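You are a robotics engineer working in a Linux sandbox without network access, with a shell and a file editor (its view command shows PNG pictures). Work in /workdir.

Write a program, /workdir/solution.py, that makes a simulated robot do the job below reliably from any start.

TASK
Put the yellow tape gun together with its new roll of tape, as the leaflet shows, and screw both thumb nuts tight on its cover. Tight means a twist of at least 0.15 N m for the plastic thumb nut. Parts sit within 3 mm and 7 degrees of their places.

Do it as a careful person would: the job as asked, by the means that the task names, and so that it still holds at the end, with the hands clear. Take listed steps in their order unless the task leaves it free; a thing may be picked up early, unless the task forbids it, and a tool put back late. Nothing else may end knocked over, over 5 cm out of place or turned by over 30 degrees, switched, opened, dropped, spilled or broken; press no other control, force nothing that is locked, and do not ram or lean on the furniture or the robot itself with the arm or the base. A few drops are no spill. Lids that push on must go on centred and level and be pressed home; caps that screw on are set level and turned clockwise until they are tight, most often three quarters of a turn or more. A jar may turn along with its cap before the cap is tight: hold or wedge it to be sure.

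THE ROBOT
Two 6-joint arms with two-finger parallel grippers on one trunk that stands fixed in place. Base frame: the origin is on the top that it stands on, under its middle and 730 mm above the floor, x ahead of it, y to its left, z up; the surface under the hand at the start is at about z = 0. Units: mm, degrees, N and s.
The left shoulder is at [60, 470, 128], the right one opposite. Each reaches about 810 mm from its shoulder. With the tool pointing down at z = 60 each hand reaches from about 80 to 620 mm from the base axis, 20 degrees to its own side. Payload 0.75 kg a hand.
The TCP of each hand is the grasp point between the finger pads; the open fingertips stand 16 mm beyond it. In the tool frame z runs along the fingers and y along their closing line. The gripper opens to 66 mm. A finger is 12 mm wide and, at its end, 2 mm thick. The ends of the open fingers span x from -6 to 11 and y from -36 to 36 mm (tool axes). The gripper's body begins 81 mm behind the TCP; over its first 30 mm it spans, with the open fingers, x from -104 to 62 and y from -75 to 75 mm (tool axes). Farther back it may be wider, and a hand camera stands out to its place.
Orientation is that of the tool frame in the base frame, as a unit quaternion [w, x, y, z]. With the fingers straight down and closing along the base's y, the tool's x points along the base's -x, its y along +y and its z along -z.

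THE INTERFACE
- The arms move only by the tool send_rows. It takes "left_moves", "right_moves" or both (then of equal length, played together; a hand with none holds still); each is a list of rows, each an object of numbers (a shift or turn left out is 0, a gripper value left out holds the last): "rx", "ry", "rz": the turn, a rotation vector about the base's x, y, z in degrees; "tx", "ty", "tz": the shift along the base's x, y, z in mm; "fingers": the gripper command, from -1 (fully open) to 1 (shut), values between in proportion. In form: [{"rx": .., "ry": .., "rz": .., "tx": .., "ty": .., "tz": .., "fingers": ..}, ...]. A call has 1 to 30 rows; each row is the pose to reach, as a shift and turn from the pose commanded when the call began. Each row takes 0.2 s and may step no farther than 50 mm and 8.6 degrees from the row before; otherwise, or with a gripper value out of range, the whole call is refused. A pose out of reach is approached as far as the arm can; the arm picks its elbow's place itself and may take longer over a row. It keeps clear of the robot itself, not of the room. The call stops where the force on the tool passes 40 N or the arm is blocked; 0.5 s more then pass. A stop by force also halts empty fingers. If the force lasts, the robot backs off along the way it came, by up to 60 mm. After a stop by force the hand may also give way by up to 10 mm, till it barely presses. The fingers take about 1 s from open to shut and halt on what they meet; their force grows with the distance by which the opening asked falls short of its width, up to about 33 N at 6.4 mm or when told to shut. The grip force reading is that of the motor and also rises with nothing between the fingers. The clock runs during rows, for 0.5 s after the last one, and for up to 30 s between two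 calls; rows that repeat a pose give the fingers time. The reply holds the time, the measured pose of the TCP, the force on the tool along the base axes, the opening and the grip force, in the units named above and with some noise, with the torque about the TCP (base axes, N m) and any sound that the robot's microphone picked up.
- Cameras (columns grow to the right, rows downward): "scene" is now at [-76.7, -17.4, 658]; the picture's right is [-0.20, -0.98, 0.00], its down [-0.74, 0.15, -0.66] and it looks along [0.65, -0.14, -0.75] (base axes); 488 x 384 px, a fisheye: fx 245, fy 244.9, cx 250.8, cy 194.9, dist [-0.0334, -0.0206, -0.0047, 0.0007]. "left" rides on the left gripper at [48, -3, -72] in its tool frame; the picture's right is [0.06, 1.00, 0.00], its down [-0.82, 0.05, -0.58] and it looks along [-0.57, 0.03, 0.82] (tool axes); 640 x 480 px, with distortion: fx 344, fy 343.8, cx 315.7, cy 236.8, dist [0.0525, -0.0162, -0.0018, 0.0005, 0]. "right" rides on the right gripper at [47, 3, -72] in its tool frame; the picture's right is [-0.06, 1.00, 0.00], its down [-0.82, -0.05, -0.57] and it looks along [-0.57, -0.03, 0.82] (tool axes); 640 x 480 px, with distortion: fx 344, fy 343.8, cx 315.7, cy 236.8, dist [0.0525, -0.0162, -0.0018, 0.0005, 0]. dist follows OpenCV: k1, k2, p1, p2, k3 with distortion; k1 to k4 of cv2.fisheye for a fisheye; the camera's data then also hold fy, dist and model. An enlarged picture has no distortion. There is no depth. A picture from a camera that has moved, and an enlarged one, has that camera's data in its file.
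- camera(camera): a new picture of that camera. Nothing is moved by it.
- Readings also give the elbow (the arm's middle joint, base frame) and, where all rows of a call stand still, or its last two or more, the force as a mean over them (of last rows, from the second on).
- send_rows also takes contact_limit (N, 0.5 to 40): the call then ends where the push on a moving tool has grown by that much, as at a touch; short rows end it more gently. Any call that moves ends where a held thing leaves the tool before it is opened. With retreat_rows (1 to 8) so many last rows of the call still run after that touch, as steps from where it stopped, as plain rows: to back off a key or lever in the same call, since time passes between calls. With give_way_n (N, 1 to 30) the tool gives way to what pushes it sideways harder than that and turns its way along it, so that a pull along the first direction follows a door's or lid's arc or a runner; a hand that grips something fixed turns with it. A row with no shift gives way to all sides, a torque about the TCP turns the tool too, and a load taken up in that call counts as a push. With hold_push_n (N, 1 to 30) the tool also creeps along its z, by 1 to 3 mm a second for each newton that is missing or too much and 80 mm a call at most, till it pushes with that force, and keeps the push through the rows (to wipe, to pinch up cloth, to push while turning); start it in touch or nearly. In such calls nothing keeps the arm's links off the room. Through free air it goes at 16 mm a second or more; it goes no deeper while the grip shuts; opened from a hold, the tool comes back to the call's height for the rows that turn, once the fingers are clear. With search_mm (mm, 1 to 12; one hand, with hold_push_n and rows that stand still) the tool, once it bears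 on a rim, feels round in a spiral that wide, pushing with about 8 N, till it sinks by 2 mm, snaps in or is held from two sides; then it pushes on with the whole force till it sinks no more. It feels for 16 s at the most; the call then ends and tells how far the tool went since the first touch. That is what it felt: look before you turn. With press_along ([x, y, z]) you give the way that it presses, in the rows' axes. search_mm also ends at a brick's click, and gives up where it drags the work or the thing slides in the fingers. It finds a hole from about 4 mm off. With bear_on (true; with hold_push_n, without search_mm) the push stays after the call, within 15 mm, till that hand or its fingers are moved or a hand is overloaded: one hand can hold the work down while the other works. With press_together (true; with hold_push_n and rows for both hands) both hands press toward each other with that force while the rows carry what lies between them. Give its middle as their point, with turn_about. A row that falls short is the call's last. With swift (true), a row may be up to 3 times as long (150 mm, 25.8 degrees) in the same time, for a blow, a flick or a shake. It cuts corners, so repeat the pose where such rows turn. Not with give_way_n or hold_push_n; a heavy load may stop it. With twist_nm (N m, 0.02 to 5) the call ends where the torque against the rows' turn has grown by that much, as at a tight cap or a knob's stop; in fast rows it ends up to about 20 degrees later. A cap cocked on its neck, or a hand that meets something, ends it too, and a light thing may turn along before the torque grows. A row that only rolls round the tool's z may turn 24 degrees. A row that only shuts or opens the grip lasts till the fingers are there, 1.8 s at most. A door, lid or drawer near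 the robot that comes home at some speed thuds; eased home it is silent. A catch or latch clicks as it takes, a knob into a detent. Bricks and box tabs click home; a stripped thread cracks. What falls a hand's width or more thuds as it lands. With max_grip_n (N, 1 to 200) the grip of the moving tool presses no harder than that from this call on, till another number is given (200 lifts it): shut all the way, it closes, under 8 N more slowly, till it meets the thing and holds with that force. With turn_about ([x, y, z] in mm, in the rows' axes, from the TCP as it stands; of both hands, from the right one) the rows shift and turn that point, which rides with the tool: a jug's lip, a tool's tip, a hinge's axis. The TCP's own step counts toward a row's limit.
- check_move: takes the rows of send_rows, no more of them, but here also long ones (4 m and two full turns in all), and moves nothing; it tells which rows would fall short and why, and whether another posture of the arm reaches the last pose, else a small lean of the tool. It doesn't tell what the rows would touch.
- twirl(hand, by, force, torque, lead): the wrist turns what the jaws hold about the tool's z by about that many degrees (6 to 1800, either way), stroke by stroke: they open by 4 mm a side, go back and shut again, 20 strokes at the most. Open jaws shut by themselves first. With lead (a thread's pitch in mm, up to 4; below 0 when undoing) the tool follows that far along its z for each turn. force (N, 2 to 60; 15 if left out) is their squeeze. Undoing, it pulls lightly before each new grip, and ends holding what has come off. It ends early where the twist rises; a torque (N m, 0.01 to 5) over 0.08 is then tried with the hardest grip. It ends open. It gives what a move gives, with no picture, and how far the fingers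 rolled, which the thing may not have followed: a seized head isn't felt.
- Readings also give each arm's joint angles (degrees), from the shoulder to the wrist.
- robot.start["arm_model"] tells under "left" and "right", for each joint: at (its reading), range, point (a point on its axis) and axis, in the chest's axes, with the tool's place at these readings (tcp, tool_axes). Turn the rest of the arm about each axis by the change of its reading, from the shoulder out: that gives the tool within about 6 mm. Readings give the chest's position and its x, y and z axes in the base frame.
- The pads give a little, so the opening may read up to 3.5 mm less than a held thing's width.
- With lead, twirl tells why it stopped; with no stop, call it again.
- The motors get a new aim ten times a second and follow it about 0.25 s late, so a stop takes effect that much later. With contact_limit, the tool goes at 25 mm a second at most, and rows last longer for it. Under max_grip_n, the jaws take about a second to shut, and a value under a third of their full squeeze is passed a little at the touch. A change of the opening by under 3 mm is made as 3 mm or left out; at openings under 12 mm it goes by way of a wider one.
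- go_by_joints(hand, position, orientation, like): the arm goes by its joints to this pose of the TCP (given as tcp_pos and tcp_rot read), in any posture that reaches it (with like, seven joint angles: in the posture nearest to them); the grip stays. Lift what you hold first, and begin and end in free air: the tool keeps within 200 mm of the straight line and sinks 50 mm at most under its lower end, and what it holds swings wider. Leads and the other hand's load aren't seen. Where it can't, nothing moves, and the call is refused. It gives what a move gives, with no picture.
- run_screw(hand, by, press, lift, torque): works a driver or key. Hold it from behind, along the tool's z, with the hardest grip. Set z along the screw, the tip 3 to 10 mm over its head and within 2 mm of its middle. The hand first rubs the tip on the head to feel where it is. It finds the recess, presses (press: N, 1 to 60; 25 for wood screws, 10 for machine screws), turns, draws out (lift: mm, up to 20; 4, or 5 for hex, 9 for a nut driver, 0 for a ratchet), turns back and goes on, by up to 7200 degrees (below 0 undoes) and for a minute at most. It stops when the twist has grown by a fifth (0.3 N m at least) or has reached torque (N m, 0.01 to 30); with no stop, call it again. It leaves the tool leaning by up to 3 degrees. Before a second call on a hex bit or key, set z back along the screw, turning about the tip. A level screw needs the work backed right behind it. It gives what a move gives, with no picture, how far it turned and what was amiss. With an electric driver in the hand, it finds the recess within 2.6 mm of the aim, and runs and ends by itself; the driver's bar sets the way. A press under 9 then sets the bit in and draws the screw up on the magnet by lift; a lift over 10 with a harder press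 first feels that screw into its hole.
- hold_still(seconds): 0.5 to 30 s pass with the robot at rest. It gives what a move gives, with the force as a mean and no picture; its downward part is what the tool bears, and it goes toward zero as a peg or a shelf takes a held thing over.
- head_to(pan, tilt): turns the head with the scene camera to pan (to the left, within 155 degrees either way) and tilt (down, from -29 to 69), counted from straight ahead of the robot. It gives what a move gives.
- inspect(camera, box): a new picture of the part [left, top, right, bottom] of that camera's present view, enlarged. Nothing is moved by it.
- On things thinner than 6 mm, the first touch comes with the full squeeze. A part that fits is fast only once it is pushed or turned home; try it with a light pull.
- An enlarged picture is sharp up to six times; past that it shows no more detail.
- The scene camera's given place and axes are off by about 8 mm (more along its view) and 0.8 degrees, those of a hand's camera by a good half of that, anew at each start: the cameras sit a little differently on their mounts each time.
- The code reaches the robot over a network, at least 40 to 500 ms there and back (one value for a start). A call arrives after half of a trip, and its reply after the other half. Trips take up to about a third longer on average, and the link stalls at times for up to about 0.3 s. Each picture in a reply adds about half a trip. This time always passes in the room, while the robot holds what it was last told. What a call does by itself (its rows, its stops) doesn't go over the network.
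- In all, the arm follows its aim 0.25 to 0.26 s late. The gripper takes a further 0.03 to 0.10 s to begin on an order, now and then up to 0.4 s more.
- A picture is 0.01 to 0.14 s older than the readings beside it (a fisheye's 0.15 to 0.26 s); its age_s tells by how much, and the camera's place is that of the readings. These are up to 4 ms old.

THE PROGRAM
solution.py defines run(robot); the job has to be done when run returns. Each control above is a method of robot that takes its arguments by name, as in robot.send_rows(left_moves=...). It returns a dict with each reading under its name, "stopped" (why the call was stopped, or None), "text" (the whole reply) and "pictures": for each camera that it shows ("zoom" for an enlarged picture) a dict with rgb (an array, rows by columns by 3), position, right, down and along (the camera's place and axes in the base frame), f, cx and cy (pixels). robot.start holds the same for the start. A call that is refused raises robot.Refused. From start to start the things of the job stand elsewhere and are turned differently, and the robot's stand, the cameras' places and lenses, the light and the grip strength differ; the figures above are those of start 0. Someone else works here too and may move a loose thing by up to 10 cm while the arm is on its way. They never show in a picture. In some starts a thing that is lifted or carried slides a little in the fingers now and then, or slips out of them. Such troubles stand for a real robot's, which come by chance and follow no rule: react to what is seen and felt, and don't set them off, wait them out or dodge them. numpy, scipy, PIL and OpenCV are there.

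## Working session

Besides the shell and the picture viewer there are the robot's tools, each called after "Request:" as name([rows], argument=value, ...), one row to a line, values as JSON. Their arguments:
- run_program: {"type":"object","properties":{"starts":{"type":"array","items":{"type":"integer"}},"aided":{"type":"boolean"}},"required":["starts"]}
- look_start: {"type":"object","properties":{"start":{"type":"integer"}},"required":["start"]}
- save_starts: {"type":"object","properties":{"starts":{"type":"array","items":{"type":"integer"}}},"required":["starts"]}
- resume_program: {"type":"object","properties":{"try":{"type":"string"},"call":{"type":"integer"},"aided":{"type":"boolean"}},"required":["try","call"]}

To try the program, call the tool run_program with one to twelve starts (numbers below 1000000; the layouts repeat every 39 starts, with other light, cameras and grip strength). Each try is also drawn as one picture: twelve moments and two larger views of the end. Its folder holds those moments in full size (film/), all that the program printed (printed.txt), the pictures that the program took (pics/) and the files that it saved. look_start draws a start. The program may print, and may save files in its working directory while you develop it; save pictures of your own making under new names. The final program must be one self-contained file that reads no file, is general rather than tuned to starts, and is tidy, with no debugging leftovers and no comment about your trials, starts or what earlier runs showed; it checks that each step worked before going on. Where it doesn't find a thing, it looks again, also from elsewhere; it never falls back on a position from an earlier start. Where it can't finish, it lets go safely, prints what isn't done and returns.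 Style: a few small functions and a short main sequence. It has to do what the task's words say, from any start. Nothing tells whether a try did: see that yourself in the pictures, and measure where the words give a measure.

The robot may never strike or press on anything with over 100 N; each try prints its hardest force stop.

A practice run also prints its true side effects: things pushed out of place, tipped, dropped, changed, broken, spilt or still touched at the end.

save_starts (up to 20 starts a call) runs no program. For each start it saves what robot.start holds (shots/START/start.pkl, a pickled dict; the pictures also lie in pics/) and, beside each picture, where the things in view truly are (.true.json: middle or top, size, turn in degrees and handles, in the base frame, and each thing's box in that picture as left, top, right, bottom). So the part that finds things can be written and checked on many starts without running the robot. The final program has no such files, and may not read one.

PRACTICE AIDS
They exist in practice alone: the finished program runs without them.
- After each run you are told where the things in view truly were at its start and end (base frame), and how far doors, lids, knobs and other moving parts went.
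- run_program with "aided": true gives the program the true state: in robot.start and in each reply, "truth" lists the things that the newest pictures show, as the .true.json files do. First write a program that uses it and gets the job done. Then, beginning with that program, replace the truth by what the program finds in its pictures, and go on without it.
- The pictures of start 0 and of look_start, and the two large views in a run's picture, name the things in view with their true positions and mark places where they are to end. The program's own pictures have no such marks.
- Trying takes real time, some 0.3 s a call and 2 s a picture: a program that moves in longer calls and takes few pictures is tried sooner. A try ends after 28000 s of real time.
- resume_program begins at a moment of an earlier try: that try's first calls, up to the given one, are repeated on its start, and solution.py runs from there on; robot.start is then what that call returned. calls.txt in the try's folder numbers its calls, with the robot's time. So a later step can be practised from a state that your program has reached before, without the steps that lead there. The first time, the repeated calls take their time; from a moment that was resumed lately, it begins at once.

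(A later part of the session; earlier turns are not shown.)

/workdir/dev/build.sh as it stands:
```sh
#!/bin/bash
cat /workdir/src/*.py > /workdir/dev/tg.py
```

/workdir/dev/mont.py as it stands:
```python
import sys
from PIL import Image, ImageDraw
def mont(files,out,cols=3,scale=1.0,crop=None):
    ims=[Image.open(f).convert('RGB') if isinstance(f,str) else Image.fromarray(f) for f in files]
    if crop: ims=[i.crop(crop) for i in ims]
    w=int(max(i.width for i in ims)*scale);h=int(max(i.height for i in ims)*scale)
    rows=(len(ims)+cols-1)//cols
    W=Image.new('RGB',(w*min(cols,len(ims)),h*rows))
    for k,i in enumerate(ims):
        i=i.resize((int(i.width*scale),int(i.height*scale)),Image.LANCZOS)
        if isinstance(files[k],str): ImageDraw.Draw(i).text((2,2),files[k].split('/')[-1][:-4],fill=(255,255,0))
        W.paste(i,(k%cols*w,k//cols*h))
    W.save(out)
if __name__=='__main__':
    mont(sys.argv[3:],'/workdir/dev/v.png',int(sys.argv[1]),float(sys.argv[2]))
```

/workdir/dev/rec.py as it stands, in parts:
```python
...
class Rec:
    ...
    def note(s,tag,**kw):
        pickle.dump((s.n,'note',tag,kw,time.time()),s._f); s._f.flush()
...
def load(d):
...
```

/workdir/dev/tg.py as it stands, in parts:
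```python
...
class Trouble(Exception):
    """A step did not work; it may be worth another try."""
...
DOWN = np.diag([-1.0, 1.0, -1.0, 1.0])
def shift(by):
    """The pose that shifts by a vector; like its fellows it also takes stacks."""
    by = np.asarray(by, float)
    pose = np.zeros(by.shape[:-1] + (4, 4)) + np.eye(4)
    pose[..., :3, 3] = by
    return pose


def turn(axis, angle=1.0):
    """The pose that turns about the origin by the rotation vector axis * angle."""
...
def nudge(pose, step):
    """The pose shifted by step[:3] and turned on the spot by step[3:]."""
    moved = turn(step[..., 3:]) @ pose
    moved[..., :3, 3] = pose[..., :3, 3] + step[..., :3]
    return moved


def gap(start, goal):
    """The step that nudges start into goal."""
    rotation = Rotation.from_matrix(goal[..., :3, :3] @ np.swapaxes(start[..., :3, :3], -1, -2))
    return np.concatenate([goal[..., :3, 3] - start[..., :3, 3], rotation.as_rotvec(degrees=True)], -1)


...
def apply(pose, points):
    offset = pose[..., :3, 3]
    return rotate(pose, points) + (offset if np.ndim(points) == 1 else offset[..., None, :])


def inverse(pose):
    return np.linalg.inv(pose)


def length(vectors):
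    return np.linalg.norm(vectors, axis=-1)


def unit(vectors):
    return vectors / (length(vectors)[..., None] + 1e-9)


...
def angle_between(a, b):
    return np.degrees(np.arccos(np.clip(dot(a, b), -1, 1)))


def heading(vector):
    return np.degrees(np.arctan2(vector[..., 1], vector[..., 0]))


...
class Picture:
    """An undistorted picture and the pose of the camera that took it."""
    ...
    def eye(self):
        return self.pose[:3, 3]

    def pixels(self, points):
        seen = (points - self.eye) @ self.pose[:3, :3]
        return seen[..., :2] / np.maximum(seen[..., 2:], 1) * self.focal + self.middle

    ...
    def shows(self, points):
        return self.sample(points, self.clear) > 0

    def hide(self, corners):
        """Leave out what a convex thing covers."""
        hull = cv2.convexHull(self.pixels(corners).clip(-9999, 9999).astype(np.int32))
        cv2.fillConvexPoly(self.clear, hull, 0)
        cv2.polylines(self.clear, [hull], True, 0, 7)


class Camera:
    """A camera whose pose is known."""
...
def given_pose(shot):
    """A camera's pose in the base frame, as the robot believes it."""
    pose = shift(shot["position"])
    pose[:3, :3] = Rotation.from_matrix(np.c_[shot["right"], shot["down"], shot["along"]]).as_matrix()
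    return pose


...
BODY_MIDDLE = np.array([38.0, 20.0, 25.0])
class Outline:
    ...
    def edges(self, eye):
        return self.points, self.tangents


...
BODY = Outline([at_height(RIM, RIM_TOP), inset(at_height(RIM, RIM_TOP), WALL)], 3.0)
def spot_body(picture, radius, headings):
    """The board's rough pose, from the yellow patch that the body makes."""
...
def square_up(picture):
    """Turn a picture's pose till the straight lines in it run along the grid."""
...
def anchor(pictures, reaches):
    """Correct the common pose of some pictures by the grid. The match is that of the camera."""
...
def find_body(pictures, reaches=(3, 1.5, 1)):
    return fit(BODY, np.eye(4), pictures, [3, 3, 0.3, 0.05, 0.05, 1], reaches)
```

View /workdir/dev/v.png

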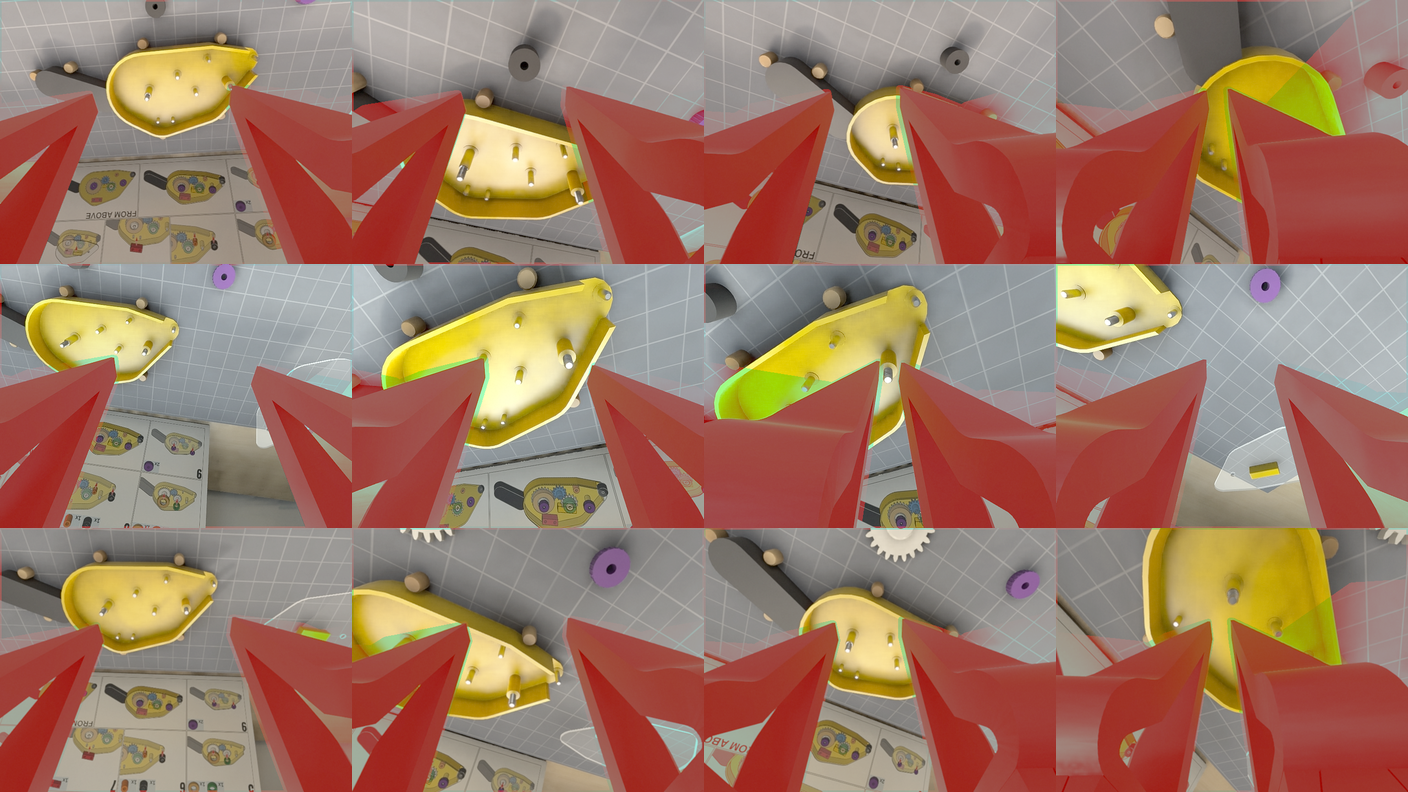

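```bash
cd /workdir; cat > src/40_robot.py <<'E'
# ---------------------------------------------------------------- the robot

class Head(Camera):
    """The scene camera. It finds the board, and so tells where the robot's base stands."""

    def __init__(self, robot):
        super().__init__(robot, "scene")
        for pan, tilt in ((-10, 60), (-25, 50), (10, 50)):
            robot.head_to(pan=pan, tilt=tilt)
            robot.hold_still(seconds=0.5)
            self.camera_pose = given = given_pose(robot.camera(camera="scene")["pictures"]["scene"])
            self.camera_pose = shift(-350 * X) @ given
            self.camera_pose = inverse(spot_body(self.look(BODY_MIDDLE, 380), 450, range(0, 360, 3))) @ self.camera_pose
            pictures = [self.look(BODY_MIDDLE, 150)]
            self.camera_pose = anchor(pictures, (10, 5, 2)).pose
            pictures += [self.look(side * 250 * Y, 170) for side in (1, -1)]
            self.camera_pose = anchor(pictures, (6, 3, 1.5)).pose
            if find_body(pictures[:1], (3, 2)).share > 0.35:
                found = self.camera_pose @ inverse(given)
                self.base = turn(Z, heading(found[:3, 0])) @ shift(-inverse(found)[:3, 3] * [1, 1, 0])
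                return
        raise Trouble("the gun's body on its board is not in sight")


AXES = (Z, Y, Y, Z, Y, Z)
UPPER_ARM, FOREARM, HAND = np.array([60.0, 0, 300]), 300.0, 199.7
LINKS = (0 * Z, UPPER_ARM, FOREARM * Z, 0 * Z, 0 * Z, HAND * Z)
JOINT_LOW, JOINT_HIGH = np.array([[-110, -45, 24, -70, 15, -150], [110, 64, 165, 70, 120, 150]])
PARKED = np.array([0.0, -15, 100, 0, 95, 0])
FINGER_HULLS = (np.array([[-1.5, 0, 16], [8.6, 0, 16], [8.6, 1.6, 16], [-30, 8, -64], [20, 27, -40], [26, 5, -30]]),
                np.array([[21, 7, -40], [21, 90, -40], [-30, 8, -64], [-30, 90, -64]]))
WIDE_OPEN = 66.0


def forward(joints):
    """The tool's pose as seen from the shoulder."""
    pose = np.eye(4)
    for axis, link, angle in zip(AXES, LINKS, np.moveaxis(joints, -1, 0)):
        pose = pose @ turn(axis, angle) @ shift(link)
    return pose


def backward(pose):
    """The joint angles, elbow up, that give a tool pose as seen from the shoulder."""
    wrist = pose[..., :3, 3] - HAND * pose[..., :3, 2]
    span, upper, crank = length(wrist), length(UPPER_ARM), angle_between(unit(UPPER_ARM), Z)
    at_shoulder, at_wrist = (np.degrees(np.arccos(np.clip((a * a + span ** 2 - b * b) / (2 * a * span), -1, 1)))
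                             for a, b in ((upper, FOREARM), (FOREARM, upper)))
    waist, lift, elbow = heading(wrist), angle_between(unit(wrist), Z) - at_shoulder - crank, at_shoulder + at_wrist + crank
    rest = turn(Y, -lift - elbow) @ turn(Z, -waist) @ pose
    return np.stack([waist, lift, elbow, heading(rest[..., :3, 2]), angle_between(rest[..., :3, 2], Z),
                     heading(rest[..., 2, :2] * [-1, 1])], -1)


def friction(joints):
    """For each joint, by how much the command must lead to bear the arm's weight, and to overcome its friction."""
    reach = length(forward(joints)[..., :2, 3])[..., None]
    return (np.array([0, 0.275, -0.35, 0, 0, 0]) - reach * [0, 0.0032, 0.00021, 0, 0, 0],
            np.array([0.2, 0.434, 0.53, 0.22, 0.3, 0.3]) + reach * [0, 0.00134, 0, 0, 0, 0])


class Arm(Camera):
    """An arm with its camera. Pictures of the grid teach it where its readings truly put it."""

    # How far off the stand, the camera's mount, the joints' zeros and the joints' scales may be.
    DOUBT = np.array([[25, 25, 10, 1, 1, 2], [4, 4, 4, 0.4, 0.4, 0.4], [1, 1, 1, 3, 3, 3], [0.002] * 6])

    def __init__(self, robot, name):
        super().__init__(robot, name)
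        self.side = 1 if name == "left" else -1
        self.shoulder, self.base = shift([60, 470 * self.side, 128]), np.eye(4)
        self.errors, self.sightings = np.zeros((4, 6)), []
        self.read(robot.start)
        self.mount = inverse(self.shoulder @ forward(self.joints)) @ given_pose(self.lens)
        self.park()

    def read(self, reply):
        pose = shift(reply[self.name + "_tcp_pos"])
        pose[:3, :3] = Rotation.from_quat(np.roll(reply[self.name + "_tcp_rot"], -1)).as_matrix()
        self.joints, self.opening = backward(inverse(self.shoulder) @ pose), reply[self.name + "_opening"]
        return reply

    def tool_at(self, joints, errors=None):
        stand, _, zeros, scales = self.errors if errors is None else errors
        return nudge(self.base @ self.shoulder, stand) @ forward(joints * (1 + scales) + zeros)

    def joints_for(self, pose):
        stand, _, zeros, scales = self.errors
        return (backward(inverse(nudge(self.base @ self.shoulder, stand)) @ pose) - zeros) / (1 + scales)

    @property
    def pose(self):
        return self.tool_at(self.joints)

    @property
    def camera_pose(self):
        return self.pose @ nudge(self.mount, self.errors[1])

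    def leeway(self, poses):
        """How many degrees the joints stay within their ranges; below zero is out of reach."""
        joints = self.joints_for(poses)
        return np.minimum(joints - JOINT_LOW, JOINT_HIGH - joints).min(-1)

    def look(self, centre=None, radius=0):
        picture = super().look(centre, radius)
        for hull, side in product(FINGER_HULLS, (1, -1)):
            picture.hide(apply(self.pose, (hull + self.opening / 2 * Y) * [1, side, 1]))
        return picture

    def learn(self, picture, reaches=(4, 1.5, 0.8)):
        """Refine the arm's errors by a picture of the grid, if it shows enough of that."""
        match = anchor([picture], reaches)
        if match.count < 25:
            return False
        spread = np.linalg.inv(match.firmness) + np.diag([0.1, 0.1, 0.1, 0.04, 0.04, 0.04]) ** 2
        self.sightings.append((self.joints, match.pose, np.linalg.inv(np.linalg.cholesky(spread))))
        joints, poses, weights = map(np.array, zip(*self.sightings))

        def misses(scaled):
            errors = scaled.reshape(4, 6) * self.DOUBT
            miss = gap(self.tool_at(joints, errors) @ nudge(self.mount, errors[1]), poses)
            return np.r_[(weights @ miss[..., None]).ravel(), scaled]

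        loss = "cauchy" if len(self.sightings) > 8 else "linear"
        result = least_squares(misses, (self.errors / self.DOUBT).ravel(), loss=loss, f_scale=3, max_nfev=12)
        self.errors = result.x.reshape(4, 6) * self.DOUBT
        return True

    def jump(self, joints):
        """Go through free air by an absolute command, which the relative rows then count from."""
        self.commanded = self.shoulder @ forward(joints + friction(joints)[0])
        orientation = np.roll(Rotation.from_matrix(self.commanded[:3, :3]).as_quat(), 1)
        self.read(self.robot.go_by_joints(hand=self.name, position=self.commanded[:3, 3].tolist(),
                                          orientation=orientation.tolist()))

    def park(self):
        self.jump(PARKED)

    def send(self, commands, **options):
        """Command a series of joint angles."""
        for poses in np.array_split(self.shoulder @ forward(np.array(commands)), len(commands) // 25 + 1):
            rows = [dict(zip(("tx", "ty", "tz", "rx", "ry", "rz"), row)) for row in gap(self.commanded, poses).tolist()]
            self.commanded = poses[-1]
            reply = self.read(self.robot.send_rows(**{self.name + "_moves": rows}, **options))
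            if reply["stopped"]:
                raise Trouble(f"the {self.name} arm was stopped: {reply['stopped']}")

    def move(self, goal, pace=40.0):
        """Move the tool straight to a pose, by at most pace mm a row, leading each joint by its friction."""
        start, end = self.pose, self.joints_for(goal)
        turned = length(gap(*(forward(np.linspace(self.joints, end, 11)[cut]) for cut in np.s_[:-1, 1:]))[:, 3:]).max() * 10
        count = int(1.5 * max(length(gap(start, goal)[:3]) / pace, turned / 6.5)) + 2
        done = np.linspace(0, 1, count + 1)[:, None]
        done = done * done * (3 - 2 * done)
        poses = self.tool_at(self.joints + done * (end - self.joints))
        poses[:, :3, 3] = start[:3, 3] + done * (goal - start)[:3, 3]
        path = self.joints_for(poses)
        sag, grip = friction(path)
        way = np.sign(np.gradient(path, axis=0)) * (np.ptp(path, axis=0) > 0.03)
        commands = path + sag + grip * way
        self.send([*commands, commands[-1], commands[-1], end + sag[-1]])

    def fingers(self, opening, **options):
        rows = [{"fingers": float(np.clip(1 - 2 * opening / WIDE_OPEN, -1, 1))}] * 2
        self.read(self.robot.send_rows(**{self.name + "_moves": rows}, **options))

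    def outward(self, point):
        """The heading from the shoulder to a point."""
        return heading(point - (self.base @ self.shoulder)[:3, 3])

    def calibrate(self, base):
        """Look at the gun's body to tell the grid's squares apart, then at the grid from all sides."""
        self.base = base
        self.fingers(WIDE_OPEN)
        for distance in (190, 230, 150):
            self.move(shift(BODY_MIDDLE) @ turn(Z, self.outward(BODY_MIDDLE)) @ turn(Y, -20) @ DOWN @ shift([100, 0, -distance]))
            picture = self.look()
            square_up(picture)
            picture.pose = inverse(spot_body(picture, 200, [0])) @ picture.pose
            anchor([picture], (10, 5, 2))
            if find_body([picture], (3, 2)).share > 0.4 and self.learn(picture):
                break
        else:
            raise Trouble(f"the {self.name} hand's camera does not find the gun's body")
        spots = np.array([[-75, y * self.side, 115] for y in range(-50, 310, 10)])
        spot = spots[abs(length(spots - (base @ self.shoulder)[:3, 3]) - 440).argmin()]
        for roll, tip, lean in ((0, -15, 0), (25, 0, 0), (70, 15, -15), (110, 0, 0), (20, 0, 20), (-40, 15, 0), (-100, -10, 10)):
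            pose = shift(spot) @ turn(Z, self.outward(spot)) @ turn([lean, tip, 0]) @ turn(Z, roll * self.side) @ DOWN
            self.move(pose)
            picture = self.look()
            square_up(picture)
            self.learn(picture, (10, 5, 2, 0.8))


E
bash dev/build.sh
cat > dev/drv.py <<'E'
"""development helpers round the program"""
import sys,time; sys.path.insert(0,'/workdir/dev')
import tg; from tg import *; from rec import Rec
np.set_printoptions(precision=2,suppress=True,linewidth=200)
LOG=None
def log(*a):
    global LOG
    if LOG is None: LOG=open('log.txt','w')
    print(*a,file=LOG,flush=True)
def hook(robot):
    robot=Rec(robot)
    mv=Arm.move
    def move(s,goal,*a,**k):
        mv(s,goal,*a,**k); log(robot.n,s.name,'move',goal[:3,3].round(0),'err',gap(goal,s.pose),'dq',s.joints-s.joints_for(goal))
    Arm.move=move
    ln=Arm.learn
    def learn(s,p,*a,**k):
        before=s.camera_pose; t=time.process_time(); ok=ln(s,p,*a,**k)
        log(robot.n,s.name,'learn',ok,'pred',gap(before,p.pose),'res',gap(s.camera_pose,p.pose),'mount',s.errors[1],round(time.process_time()-t,2)); return ok
    Arm.learn=learn
    lk=Camera.look
    def look(s,*a,**k):
        p=lk(s,*a,**k); p.n=robot.n; robot.note('look',pose=p.pose,name=s.name,tool=getattr(s,'pose',None),opening=getattr(s,'opening',None)); return p
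    Camera.look=look
    return robot
E
cat > solution.py <<'E'
import sys; sys.path.insert(0,'/workdir/dev')
from drv import *
def run(robot):
    robot=hook(robot)
    arms=[Arm(robot,n) for n in('left','right')]
    head=Head(robot); log('base',inverse(head.base)[:3,3],heading(head.base[:3,0]))
    for arm in arms:
        arm.calibrate(head.base); log(arm.errors, nudge(arm.mount,arm.errors[1])[:3,3]); arm.park()
E
python3 - <<'E'
import pickle,numpy as np
views,_,_=pickle.load(open('/workdir/dev/views.pkl','rb'))
for s in views:
    print(s,{v['h']:v['Mfit'][:3,3].round(2).tolist() for v in views[s]})
E
```

```text
0 {'right': [45.54, 9.68, -69.39], 'left': [46.84, -8.68, -65.23]}
3 {'right': [45.95, 3.34, -70.11], 'left': [48.09, -0.15, -72.73]}
9 {'right': [48.15, 7.65, -72.78], 'left': [44.09, 0.6, -67.44]}
5 {'right': [43.78, 6.31, -67.22], 'left': [50.18, -6.13, -72.59]}
```

Request:
run_program(starts=[0,3,9,5])

```text
start 0: the program crashed; ended at 19 s after 16 calls; force stops 0; side effects: none; picture: runs/011_start0/film.png
truly, at the start (base frame, mm): large reel gear middle [232.0, -475.0, 20.0], turned -119.0 degrees; idler gear middle [160.0, -243.0, 11.0], turned -3.0 degrees; small winding gear middle [340.0, -467.0, 22.0], turned 64.0 degrees; adhesive tape roll middle [314.0, -373.0, 17.0], turned -20.0 degrees; take-up spool middle [465.0, -400.0, 18.0], turned 125.0 degrees; nose roller middle [285.0, -75.0, 21.0], turned 110.0 degrees; reel guard middle [166.0, -55.0, 9.0], turned -102.0 degrees; tape gun cover middle [440.0, 252.0, 19.0], turned 147.0 degrees; plastic thumb nut middle [281.0, 89.0, 16.0], turned 127.0 degrees; plastic thumb nut middle [232.0, 96.0, 16.0], turned -38.0 degrees; grey project board middle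 [345.0, -80.0, 13.0], turned -90.0 degrees; tape gun body middle [386.0, -92.0, 30.0], turned -90.0 degrees; tape gun leaflet middle [610.0, -80.0, 133.0], turned -90.0 degrees; white tray middle [230.0, -680.0, 14.0], turned -90.0 degrees
truly, at the end (base frame, mm): large reel gear middle [232.0, -475.0, 20.0], turned -119.0 degrees; idler gear middle [160.0, -243.0, 11.0], turned -3.0 degrees; small winding gear middle [340.0, -467.0, 22.0], turned 64.0 degrees; adhesive tape roll middle [314.0, -373.0, 17.0], turned -20.0 degrees; take-up spool middle [465.0, -400.0, 18.0], turned 125.0 degrees; guide roller middle [205.0, -142.0, 21.0], turned 88.0 degrees; nose roller middle [285.0, -75.0, 21.0], turned 110.0 degrees; reel guard middle [166.0, -55.0, 9.0], turned -102.0 degrees; tape gun cover middle [440.0, 252.0, 19.0], turned 147.0 degrees; plastic thumb nut middle [281.0, 89.0, 16.0], turned 127.0 degrees; plastic thumb nut middle [232.0, 96.0, 16.0], turned -38.0 degrees; grey project board middle [345.0, -80.0, 13.0], turned -90.0 degrees; tape gun body middle [386.0, -92.0, 30.0], turned -90.0 degrees; tape gun leaflet middle [610.0, -80.0, 133.0], turned -90.0 degrees; white tray middle [230.0, -680.0, 14.0], turned -90.0 degrees; paint pot middle [60.0, -690.0, 24.0], turned -90.0 degrees
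Traceback (most recent call last):
  File "solution.py", line 8, in run
    arm.calibrate(head.base); log(arm.errors, nudge(arm.mount,arm.errors[1])[:3,3]); arm.park()
    ~~~~~~~~~~~~~^^^^^^^^^^^
  File "/workdir/dev/tg.py", line 526, in calibrate
    raise Trouble(f"the {self.name} hand's camera does not find the gun's body")
tg.Trouble: the left hand's camera does not find the gun's body

start 3: the program ran to its end; ended at 88 s after 49 calls; force stops 0; side effects: none; picture: runs/011_start3/film.png
truly, at the start (base frame, mm): large reel gear middle [271.0, -408.0, 22.0], turned 86.0 degrees; idler gear middle [237.0, -33.0, 22.0], turned -32.0 degrees; small winding gear middle [345.0, -265.0, 22.0], turned -90.0 degrees; adhesive tape roll middle [369.0, -401.0, 17.0], turned -118.0 degrees; take-up spool middle [453.0, -356.0, 18.0], turned 119.0 degrees; guide roller middle [262.0, -343.0, 21.0], turned -2.0 degrees; nose roller middle [242.0, -178.0, 21.0], turned 108.0 degrees; reel guard middle [159.0, -134.0, 9.0], turned -95.0 degrees; tape gun cover middle [340.0, 286.0, 19.0], turned 154.0 degrees; plastic thumb nut middle [191.0, 261.0, 16.0], turned 130.0 degrees; plastic thumb nut middle [266.0, 90.0, 16.0], turned -104.0 degrees; grey project board middle [345.0, -30.0, 13.0], turned -90.0 degrees; tape gun body middle [386.0, -42.0, 30.0], turned -90.0 degrees; tape gun leaflet middle [610.0, -30.0, 133.0], turned -90.0 degrees; white tray middle [230.0, -630.0, 14.0], turned -90.0 degrees
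truly, at the end (base frame, mm): large reel gear middle [271.0, -408.0, 22.0], turned 86.0 degrees; idler gear middle [237.0, -33.0, 22.0], turned -32.0 degrees; small winding gear middle [345.0, -265.0, 22.0], turned -90.0 degrees; adhesive tape roll middle [369.0, -401.0, 17.0], turned -118.0 degrees; take-up spool middle [453.0, -356.0, 18.0], turned 119.0 degrees; nose roller middle [242.0, -178.0, 21.0], turned 108.0 degrees; reel guard middle [159.0, -134.0, 9.0], turned -95.0 degrees; tape gun cover middle [340.0, 286.0, 19.0], turned 154.0 degrees; plastic thumb nut middle [191.0, 261.0, 16.0], turned 130.0 degrees; plastic thumb nut middle [266.0, 90.0, 16.0], turned -104.0 degrees; white tray middle [230.0, -630.0, 14.0], turned -90.0 degrees; wooden stamp middle [290.0, 720.0, 11.0], turned -82.0 degrees; paint pot middle [60.0, -640.0, 24.0], turned -90.0 degrees

start 9: the program crashed; ended at 19 s after 16 calls; force stops 0; side effects: none; picture: runs/011_start9/film.png
truly, at the start (base frame, mm): large reel gear middle [265.0, -155.0, 22.0], turned -90.0 degrees; idler gear middle [198.0, -70.0, 22.0], turned 16.0 degrees; small winding gear middle [377.0, -436.0, 22.0], turned -16.0 degrees; adhesive tape roll middle [455.0, -515.0, 17.0], turned -40.0 degrees; take-up spool middle [448.0, -397.0, 18.0], turned 76.0 degrees; nose roller middle [152.0, -225.0, 10.0], turned 27.0 degrees; reel guard middle [160.0, 135.0, 9.0], turned 134.0 degrees; tape gun cover middle [407.0, 156.0, 19.0], turned 83.0 degrees; plastic thumb nut middle [250.0, -28.0, 16.0], turned -102.0 degrees; plastic thumb nut middle [270.0, 235.0, 16.0], turned -132.0 degrees; wooden stamp middle [290.0, 620.0, 11.0], turned -82.0 degrees; box leaflet middle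 [518.0, 780.0, 133.0], turned -90.0 degrees; tape gun body middle [386.0, -142.0, 30.0], turned -90.0 degrees; grey project board middle [345.0, -130.0, 13.0], turned -90.0 degrees
truly, at the end (base frame, mm): large reel gear middle [265.0, -155.0, 22.0], turned -90.0 degrees; idler gear middle [198.0, -70.0, 22.0], turned 16.0 degrees; small winding gear middle [377.0, -436.0, 22.0], turned -16.0 degrees; adhesive tape roll middle [455.0, -515.0, 17.0], turned -40.0 degrees; take-up spool middle [448.0, -397.0, 18.0], turned 76.0 degrees; nose roller middle [152.0, -225.0, 10.0], turned 27.0 degrees; reel guard middle [160.0, 135.0, 9.0], turned 134.0 degrees; tape gun cover middle [407.0, 156.0, 19.0], turned 83.0 degrees; plastic thumb nut middle [250.0, -28.0, 16.0], turned -102.0 degrees; plastic thumb nut middle [270.0, 235.0, 16.0], turned -132.0 degrees; grey project board middle [345.0, -130.0, 13.0], turned -90.0 degrees; tape gun body middle [386.0, -142.0, 30.0], turned -90.0 degrees; tape gun leaflet middle [610.0, -130.0, 133.0], turned -90.0 degrees; white tray middle [230.0, -730.0, 14.0], turned -90.0 degrees
Traceback (most recent call last):
  File "solution.py", line 8, in run
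    arm.calibrate(head.base); log(arm.errors, nudge(arm.mount,arm.errors[1])[:3,3]); arm.park()
    ~~~~~~~~~~~~~^^^^^^^^^^^
  File "/workdir/dev/tg.py", line 526, in calibrate
    raise Trouble(f"the {self.name} hand's camera does not find the gun's body")
tg.Trouble: the left hand's camera does not find the gun's body

start 5: the program crashed; ended at 31 s after 30 calls; force stops 0; side effects: none; picture: runs/011_start5/film.png
truly, at the start (base frame, mm): large reel gear middle [258.0, -134.0, 22.0], turned -43.0 degrees; idler gear middle [151.0, -248.0, 11.0], turned -164.0 degrees; small winding gear middle [328.0, -418.0, 22.0], turned -146.0 degrees; adhesive tape roll middle [516.0, -318.0, 13.0], turned 117.0 degrees; take-up spool middle [457.0, -412.0, 18.0], turned -144.0 degrees; nose roller middle [246.0, -26.0, 21.0], turned 113.0 degrees; reel guard middle [174.0, -108.0, 7.0], turned 113.0 degrees; tape gun cover middle [391.0, 240.0, 19.0], turned -90.0 degrees; plastic thumb nut middle [77.0, 115.0, 5.0], turned 141.0 degrees; plastic thumb nut middle [193.0, -22.0, 16.0], turned 124.0 degrees; wooden stamp middle [290.0, 720.0, 11.0], turned -82.0 degrees; tape gun body middle [386.0, -42.0, 30.0], turned -90.0 degrees; box leaflet middle [519.0, 880.0, 133.0], turned -90.0 degrees; grey project board middle [345.0, -30.0, 13.0], turned -90.0 degrees
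truly, at the end (base frame, mm): large reel gear middle [258.0, -134.0, 22.0], turned -43.0 degrees; idler gear middle [151.0, -248.0, 11.0], turned -164.0 degrees; small winding gear middle [328.0, -418.0, 22.0], turned -146.0 degrees; adhesive tape roll middle [516.0, -318.0, 13.0], turned 117.0 degrees; take-up spool middle [457.0, -412.0, 18.0], turned -144.0 degrees; guide roller middle [200.0, -373.0, 21.0], turned -94.0 degrees; nose roller middle [246.0, -26.0, 21.0], turned 113.0 degrees; reel guard middle [174.0, -108.0, 7.0], turned 113.0 degrees; tape gun cover middle [391.0, 240.0, 19.0], turned -90.0 degrees; plastic thumb nut middle [77.0, 115.0, 5.0], turned 141.0 degrees; plastic thumb nut middle [193.0, -22.0, 16.0], turned 124.0 degrees; grey project board middle [345.0, -30.0, 13.0], turned -90.0 degrees; tape gun body middle [386.0, -42.0, 30.0], turned -90.0 degrees; tape gun leaflet middle [613.0, 28.0, 133.0], turned -90.0 degrees; white tray middle [230.0, -630.0, 14.0], turned -90.0 degrees; paint pot middle [60.0, -640.0, 24.0], turned -90.0 degrees
Traceback (most recent call last):
  File "solution.py", line 8, in run
    arm.calibrate(head.base); log(arm.errors, nudge(arm.mount,arm.errors[1])[:3,3]); arm.park()
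    ~~~~~~~~~~~~~^^^^^^^^^^^
  File "/workdir/dev/tg.py", line 526, in calibrate
    raise Trouble(f"the {self.name} hand's camera does not find the gun's body")
tg.Trouble: the left hand's camera does not find the gun's body
```

```bash
cd /workdir; cat runs/011_start0/log.txt runs/011_start3/log.txt runs/011_start5/log.txt; ls runs/011_start5/pics; python3 dev/mont.py 4 .6 runs/011_start0/pics/*zoom* runs/011_start9/pics/*zoom* | head
```

```text
base [335.08 -75.97   0.  ] -0.399386995163078
11 left move [-42. 157. 169.] err [-1.34 -1.87  1.16 -0.14 -0.21 -0.08] dq [-0.36  0.   -0.18  0.24 -0.05 -0.35]
13 left move [-49. 169. 207.] err [-0.03 -0.14  0.57 -0.15 -0.18  0.08] dq [-0.07 -0.12  0.09  0.15 -0.19 -0.18]
15 left move [-35. 145. 132.] err [-0.23  0.18  1.55 -0.11  0.06 -0.06] dq [ 0.04 -0.17 -0.05 -0.17  0.16  0.16]
base [339.   -45.31   0.  ] 0.046078000044033264
11 left move [-48. 154. 169.] err [-0.33 -1.14  0.26 -0.09 -0.06 -0.17] dq [-0.11  0.08 -0.12 -0.02 -0.06  0.07]
13 left move [-55. 165. 207.] err [ 1.05  0.03  2.57 -0.22  0.06  0.21] dq [ 0.2  -0.04 -0.41 -0.17  0.3   0.  ]
14 left learn True pred [-0.8  -7.33  1.92  0.55  1.48  0.77] res [ 0. -0.  0.  0.  0.  0.] mount [-0.3  -0.09 -0.26  0.01  0.02 -0.01] 0.04
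15 left move [-75. 130. 115.] err [ 0.54  0.11  0.21  0.26  0.12 -0.07] dq [ 0.08  0.16 -0.32 -0.02  0.44  0.17]
16 left learn True pred [ 0.54 -0.47  0.91  0.06  0.11 -0.02] res [-0.   -0.01  0.05  0.03  0.03  0.  ] mount [ 0.17  0.24 -0.55  0.09 -0.01  0.  ] 0.06
17 left move [-75. 130. 115.] err [ 0.86 -0.88 -0.33  0.17 -0.23 -0.16] dq [-0.09  0.26 -0.32  0.29  0.1  -0.01]
18 left learn True pred [-1.17 -0.1   0.42  0.37 -0.12 -0.09] res [-0.01 -0.01 -0.02  0.02  0.01 -0.  ] mount [ 1.76  1.59 -1.26 -0.34 -0.34 -0.02] 0.05
19 left move [-75. 130. 115.] err [ 1.48 -0.2  -0.49 -0.01  0.08 -0.04] dq [ 0.16  0.26 -0.31 -0.01  0.13  0.19]
20 left learn True pred [-0.04  0.61 -0.36 -0.   -0.14  0.04] res [ 0.    0.04 -0.02 -0.01 -0.02 -0.  ] mount [ 1.2   2.85 -3.26 -0.25 -0.4  -0.03] 0.05
21 left move [-75. 130. 115.] err [ 0.36 -0.91 -0.42 -0.07 -0.33 -0.1 ] dq [-0.14  0.06 -0.01  0.27 -0.27 -0.12]
22 left learn True pred [ 1.21 -0.47  0.18 -0.02  0.12  0.08] res [ 0.05 -0.08  0.11  0.    0.03  0.  ] mount [ 1.55  2.03 -1.93 -0.31 -0.4  -0.02] 0.05
24 left move [-75. 130. 115.] err [-0.29  0.58 -1.28  0.35  0.21 -0.13] dq [ 0.02  0.17  0.   -0.09  0.15  0.25]
25 left learn True pred [-0.43 -0.1  -0.21 -0.03 -0.22 -0.03] res [-0.09 -0.02 -0.07 -0.02 -0.05 -0.02] mount [ 1.51  1.99 -2.18 -0.34 -0.38 -0.02] 0.05
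26 left move [-75. 130. 115.] err [ 0.66 -0.49 -0.37  0.14  0.12  0.09] dq [ 0.07  0.29 -0.37 -0.04  0.25 -0.02]
27 left learn True pred [ 0.1  -0.29 -0.04  0.13 -0.01 -0.03] res [ 0.06 -0.08 -0.03  0.05  0.01 -0.02] mount [ 1.46  2.08 -2.46 -0.31 -0.35 -0.03] 0.04
28 left move [-75. 130. 115.] err [-0.53  0.8   0.37 -0.01 -0.04 -0.23] dq [-0.02 -0.23  0.25  0.01 -0.08  0.19]
29 left learn True pred [ 0.08 -0.09  0.13  0.13 -0.01  0.09] res [ 0.01 -0.07  0.09  0.07 -0.01  0.04] mount [ 1.5   2.1  -2.41 -0.29 -0.35 -0.03] 0.05
[[  1.85 -14.41  -0.25  -0.22   0.24   0.21]
 [  1.5    2.1   -2.41  -0.29  -0.35  -0.03]
 [  0.05  -0.16   0.29  -0.79   1.84  -0.4 ]
 [  0.    -0.    -0.    -0.    -0.     0.  ]] [ 48.56  -0.5  -73.08]
32 right move [ -54. -110.  169.] err [ 0.66  1.37  1.66  0.22 -0.1   0.13] dq [-0.01  0.07 -0.34  0.11  0.04 -0.18]
33 right learn True pred [ -3.9  -12.45   2.12   0.74   1.9   -2.37] res [ 0. -0.  0.  0.  0. -0.] mount [ 0.19 -0.1  -0.27 -0.02  0.    0.03] 0.03
34 right move [-75. -40. 115.] err [ 0.49  0.19  1.71 -0.02  0.08  0.11] dq [-0.09 -0.01 -0.34  0.14  0.4  -0.26]
35 right learn True pred [-1.46  0.42  0.    0.13 -0.15  0.08] res [ 0.   -0.   -0.03  0.02 -0.02 -0.  ] mount [ 0.3   0.02 -0.46  0.07  0.01  0.04] 0.06
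36 right move [-75. -40. 115.] err [ 0.58 -0.66  1.    0.02  0.08 -0.11] dq [-0.14 -0.1  -0.05  0.08  0.16 -0.05]
37 right learn True pred [ 0.99 -0.94 -0.33 -0.22 -0.07  0.18] res [ 0.01 -0.01 -0.   -0.   -0.01  0.02] mount [-3.02 -0.37  0.25  0.32 -0.58  0.03] 0.07
38 right move [-75. -40. 115.] err [-0.75  0.8  -0.03  0.23 -0.06  0.1 ] dq [ 0.11 -0.09  0.12  0.04 -0.25  0.06]
39 right learn True pred [ 1.12  0.11 -0.22  0.09 -0.09 -0.48] res [ 0.01  0.04  0.05  0.   -0.   -0.04] mount [-2.78  1.19  1.24  0.34 -0.5   0.02] 0.04
40 right move [-75. -40. 115.] err [ 0.72  0.44 -0.41  0.01  0.06 -0.05] dq [-0.08  0.17 -0.18  0.06  0.03 -0.05]
41 right learn True pred [-0.26 -0.23 -0.32 -0.04 -0.05  0.15] res [-0.05 -0.02 -0.19 -0.01 -0.    0.03] mount [-2.9   1.08  0.84  0.31 -0.52  0.02] 0.05
43 right move [-75. -40. 115.] err [ 0.18 -0.13 -1.44 -0.1  -0.1   0.  ] dq [ 0.03  0.08  0.12 -0.13 -0.19 -0.  ]
44 right learn True pred [ 0.08  0.11 -0.09 -0.05 -0.05  0.05] res [ 0.03  0.05 -0.06 -0.01 -0.02  0.01] mount [-2.95  1.07  0.7   0.32 -0.52  0.02] 0.05
45 right move [-75. -40. 115.] err [ 0.42  0.05  0.21  0.01 -0.08  0.12] dq [-0.    0.01 -0.07 -0.09  0.01 -0.11]
46 right learn True pred [-0.01 -0.35 -0.06 -0.05  0.05 -0.02] res [ 0.03 -0.13 -0.09 -0.01  0.02 -0.  ] mount [-2.89  1.15  0.77  0.3  -0.51  0.02] 0.04
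47 right move [-75. -40. 115.] err [-0.09  0.36  0.19  0.07  0.05  0.28] dq [-0.02  0.05 -0.1   0.14  0.07 -0.34]
48 right learn True pred [-0.09  0.21  0.14 -0.08 -0.06 -0.16] res [-0.09  0.15  0.11 -0.05 -0.04 -0.07] mount [-2.87  1.08  0.85  0.28 -0.5   0.02] 0.04
[[ -3.81 -15.39  -2.64   0.32   0.72  -0.11]
 [ -2.87   1.08   0.85   0.28  -0.5    0.02]
 [ -0.03  -0.11  -0.79   0.79   1.76   1.91]
 [ -0.    -0.    -0.    -0.     0.    -0.  ]] [ 45.25   3.65 -70.78]
base [356.   -35.11   0.  ] 0.5291533778831744
25 left move [-53. 150. 169.] err [-0.05 -0.27  0.76 -0.09  0.14  0.01] dq [ 0.05  0.01 -0.16 -0.2   0.16  0.09]
27 left move [-61. 161. 207.] err [-0.6   0.16  1.37 -0.14  0.04  0.02] dq [-0.01 -0.17 -0.05 -0.11  0.13 -0.02]
29 left move [-45. 139. 132.] err [-0.22  0.6  -0.45  0.11 -0.22  0.08] dq [-0.11 -0.1   0.23  0.38 -0.16 -0.34]
000_left.json
000_left.png
000_right.json
000_right.png
000_scene.json
000_scene.png
006_scene.json
006_scene.png
007_zoom.json
007_zoom.png
008_zoom.json
008_zoom.png
009_zoom.json
009_zoom.png
010_zoom.json
010_zoom.png
013_scene.json
013_scene.png
014_zoom.json
014_zoom.png
015_zoom.json
015_zoom.png
016_zoom.json
016_zoom.png
017_zoom.json
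017_zoom.png
020_scene.json
020_scene.png
021_zoom.json
021_zoom.png
022_zoom.json
022_zoom.png
023_zoom.json
023_zoom.png
024_zoom.json
024_zoom.png
028_zoom.json
028_zoom.png
030_zoom.json
030_zoom.png
033_zoom.json
033_zoom.pngTraceback (most recent call last):
  File "/workdir/dev/mont.py", line 15, in <module>
    mont(sys.argv[3:],'/workdir/dev/v.png',int(sys.argv[1]),float(sys.argv[2]))
    ~~~~^^^^^^^^^^^^^^^^^^^^^^^^^^^^^^^^^^^^^^^^^^^^^^^^^^^^^^^^^^^^^^^^^^^^^^^
  File "/workdir/dev/mont.py", line 4, in mont
    ims=[Image.open(f).convert('RGB') if isinstance(f,str) else Image.fromarray(f) for f in files]
         ~~~~~~~~~~^^^
    raise UnidentifiedImageError(msg)
PIL.UnidentifiedImageError: cannot identify image file 'runs/011_start0/pics/007_zoom.json'
```

View /workdir/dev/v.png

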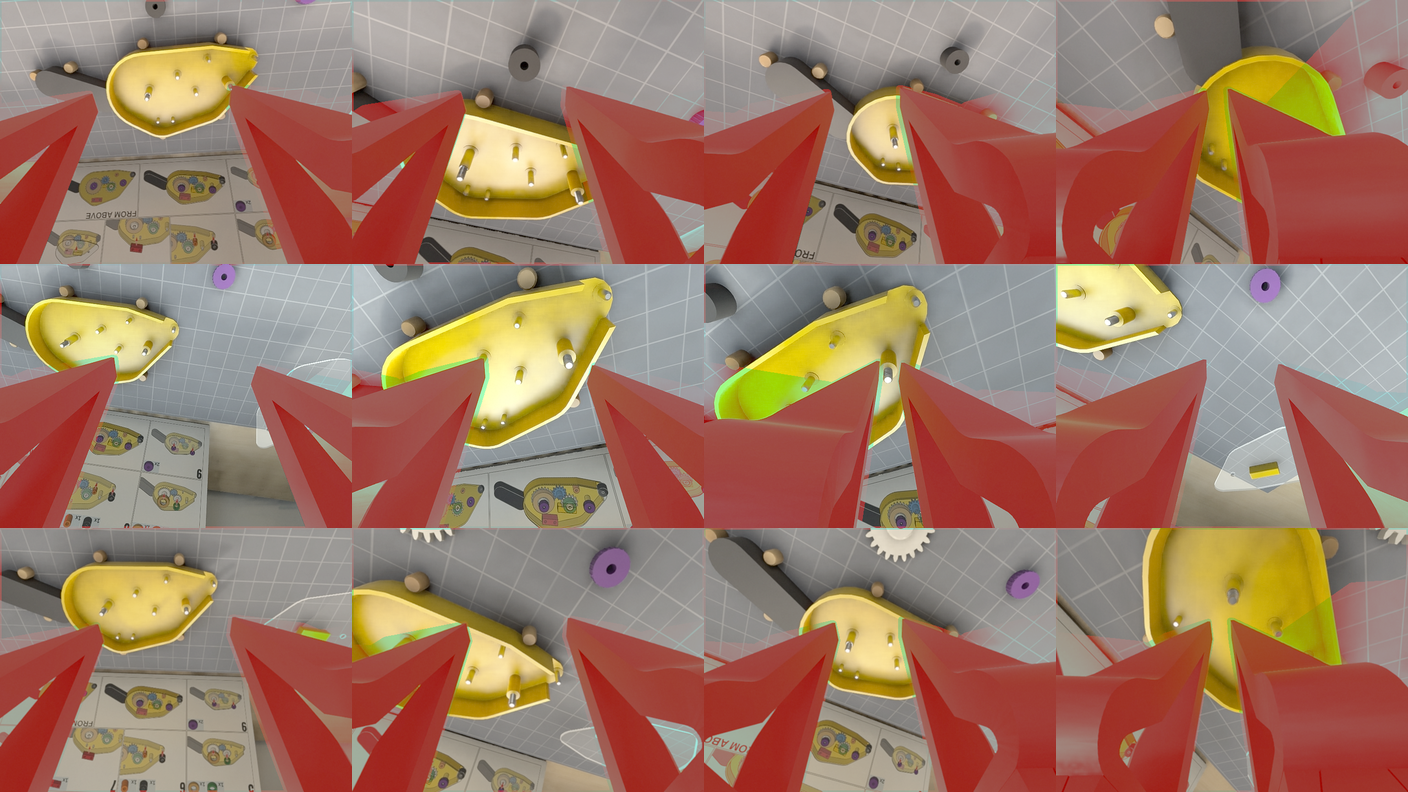

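```bash
cd /workdir; python3 dev/mont.py 5 .5 runs/011_start0/pics/01[2-9]*zoom.png runs/011_start9/pics/01[2-4]*zoom.png runs/011_start5/pics/0{07,08,09,10,28}_zoom.png
```

```text
(no output)
```

View /workdir/dev/v.png

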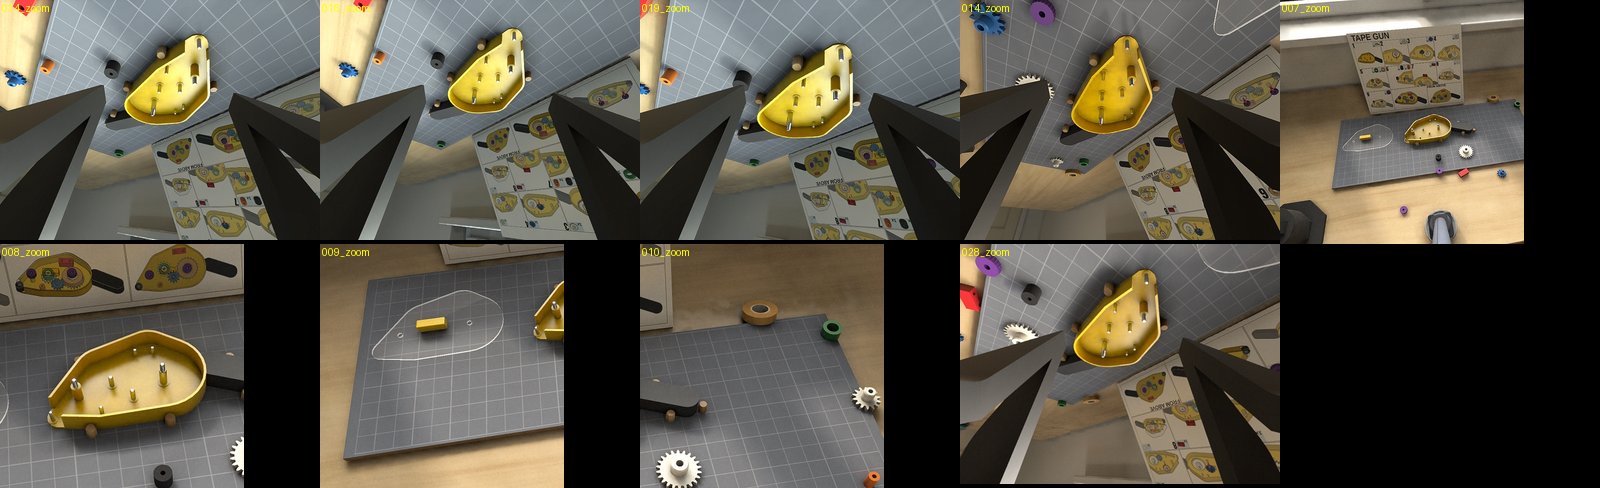

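```bash
cd /workdir; cat > dev/off.py <<'E'
"""offline helpers"""
import sys,time,pickle,glob; sys.path.insert(0,'/workdir/dev')
import tg; from tg import *; from rec import load; from mont import mont
np.set_printoptions(precision=2,suppress=True,linewidth=200)
class Lazy:
    def __init__(s,n,shot,note,truth): s.n=n; s.shot=shot; s.truth=truth; s.__dict__.update(note)
    def get(s):
        p=Picture(dict(s.shot,rgb=cv2.imread(s.shot['file'])[...,::-1]),s.pose); p.n=s.n; p.name=s.name; p.tool=s.tool
        if s.tool is not None:
            for hull, side in product(FINGER_HULLS, (1, -1)): p.hide(apply(s.tool, (hull + s.opening / 2 * Y) * [1, side, 1]))
        return p
def looks(d):
    out=[]; tag=None
    for e in load(d):
        if e[1]=='inspect': shot=e[3]['pictures']['zoom']; truth=e[3].get('truth')
        elif e[1]=='note' and e[2]=='look': out.append(Lazy(e[0],shot,e[3],truth)); out[-1].tag=tag; out[-1].notes={}
        elif e[1]=='note' and e[2]=='tag': tag=e[3]['what']
        elif e[1]=='note' and out: out[-1].notes[e[2]]=e[3]
    return out
def draw(p,items=(),gamma=1,scale=1):
    im=np.ascontiguousarray((255*(p.rgb/255)**gamma).astype('u1'))
    if scale!=1: im=cv2.resize(im,None,fx=scale,fy=scale,interpolation=cv2.INTER_CUBIC)
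    for k,(shape,pose) in enumerate(items):
        P=apply(pose,shape.edges(apply(inverse(pose),p.eye))[0]); P=P[p.shows(P)] if len(P) else P
        for u in (p.pixels(P)+.5)*scale-.5: cv2.circle(im,tuple((u*16).astype(int)),14,[(255,0,0),(0,255,0),(0,80,255),(255,0,255)][k%4],-1,cv2.LINE_AA,4)
    return im
def show(ims,cols=3,scale=1): mont(ims,'/workdir/dev/v.png',cols,scale)
E
cat > dev/t2.py <<'E'
from off import *
ims=[]
for s in (0,9,5):
  for l in looks(f'runs/011_start{s}'):
    if l.name=='scene': continue
    p=l.get(); T=p.pose
    square_up(p); e0=gap(T,p.pose); p.pose=inverse(spot_body(p,200,[0]))@p.pose; e1=gap(T,p.pose); ims.append(draw(p,[(BODY,np.eye(4))]))
    m=anchor([p],(10,5,2)); b=find_body([p],(3,2)); print(s,e0,e1,gap(T,p.pose),m.share,m.count,b.share)
show(ims[::3],3,.7)
E
python3 dev/t2.py
```

```text
0 [ 0.  0.  0. -5.  2.  5.] [-36.  24.   0.  -5.   2.   5.] [-23.11  17.62  -3.34  -4.51   2.3    5.01] 0.5417185554171855 435 0.23509933774834438
0 [ 0.  0.  0. -5.  2.  5.] [-36.  18.   0.  -5.   2.   5.] [-23.56  17.37  -3.32  -4.57   2.3    4.85] 0.6018735362997658 514 0.271523178807947
0 [ 0.  0.  0. -5.  2.  5.] [-36.  27.   0.  -5.   2.   5.] [-22.58  17.88  -3.46  -4.54   2.09   5.35] 0.48655913978494625 362 0.2781456953642384
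9 [ 0.  0.  0.  1. -0. -1.] [ 3. 27.  0.  1. -0. -1.] [ 6.11 28.04 -2.37  1.1  -0.18 -0.73] 0.5903030303030303 487 0.31125827814569534
9 [ 0.  0.  0.  1. -0. -1.] [ 3. 24.  0.  1. -0. -1.] [ 6.52 28.58 -2.34  1.14 -0.15 -0.79] 0.6116959064327485 523 0.26158940397350994
9 [ 0.  0.  0.  1.  0. -1.] [ 0. 33.  0.  1.  0. -1.] [ 6.1  27.88 -2.27  1.25 -0.24 -0.75] 0.5411764705882353 414 0.2980132450331126
5 [ 0.  0.  0. -3.  1.  0.] [ 3. 21.  0. -3.  1.  0.] [ 5.17 21.6   0.11 -2.35  0.55  0.36] 0.5224867724867724 395 0.26490066225165565
5 [ 0.  0.  0. -3.  1. -0.] [ 3. 15.  0. -3.  1. -0.] [ 5.37 21.77  0.01 -2.52  0.66  0.23] 0.5459057071960298 440 0.26158940397350994
5 [ 0.  0.  0. -2. -0.  1.] [-3. 15.  0. -2. -0.  1.] [ 5.41 21.73  0.3  -2.4   0.67  0.52] 0.4607703281027104 323 0.271523178807947
```

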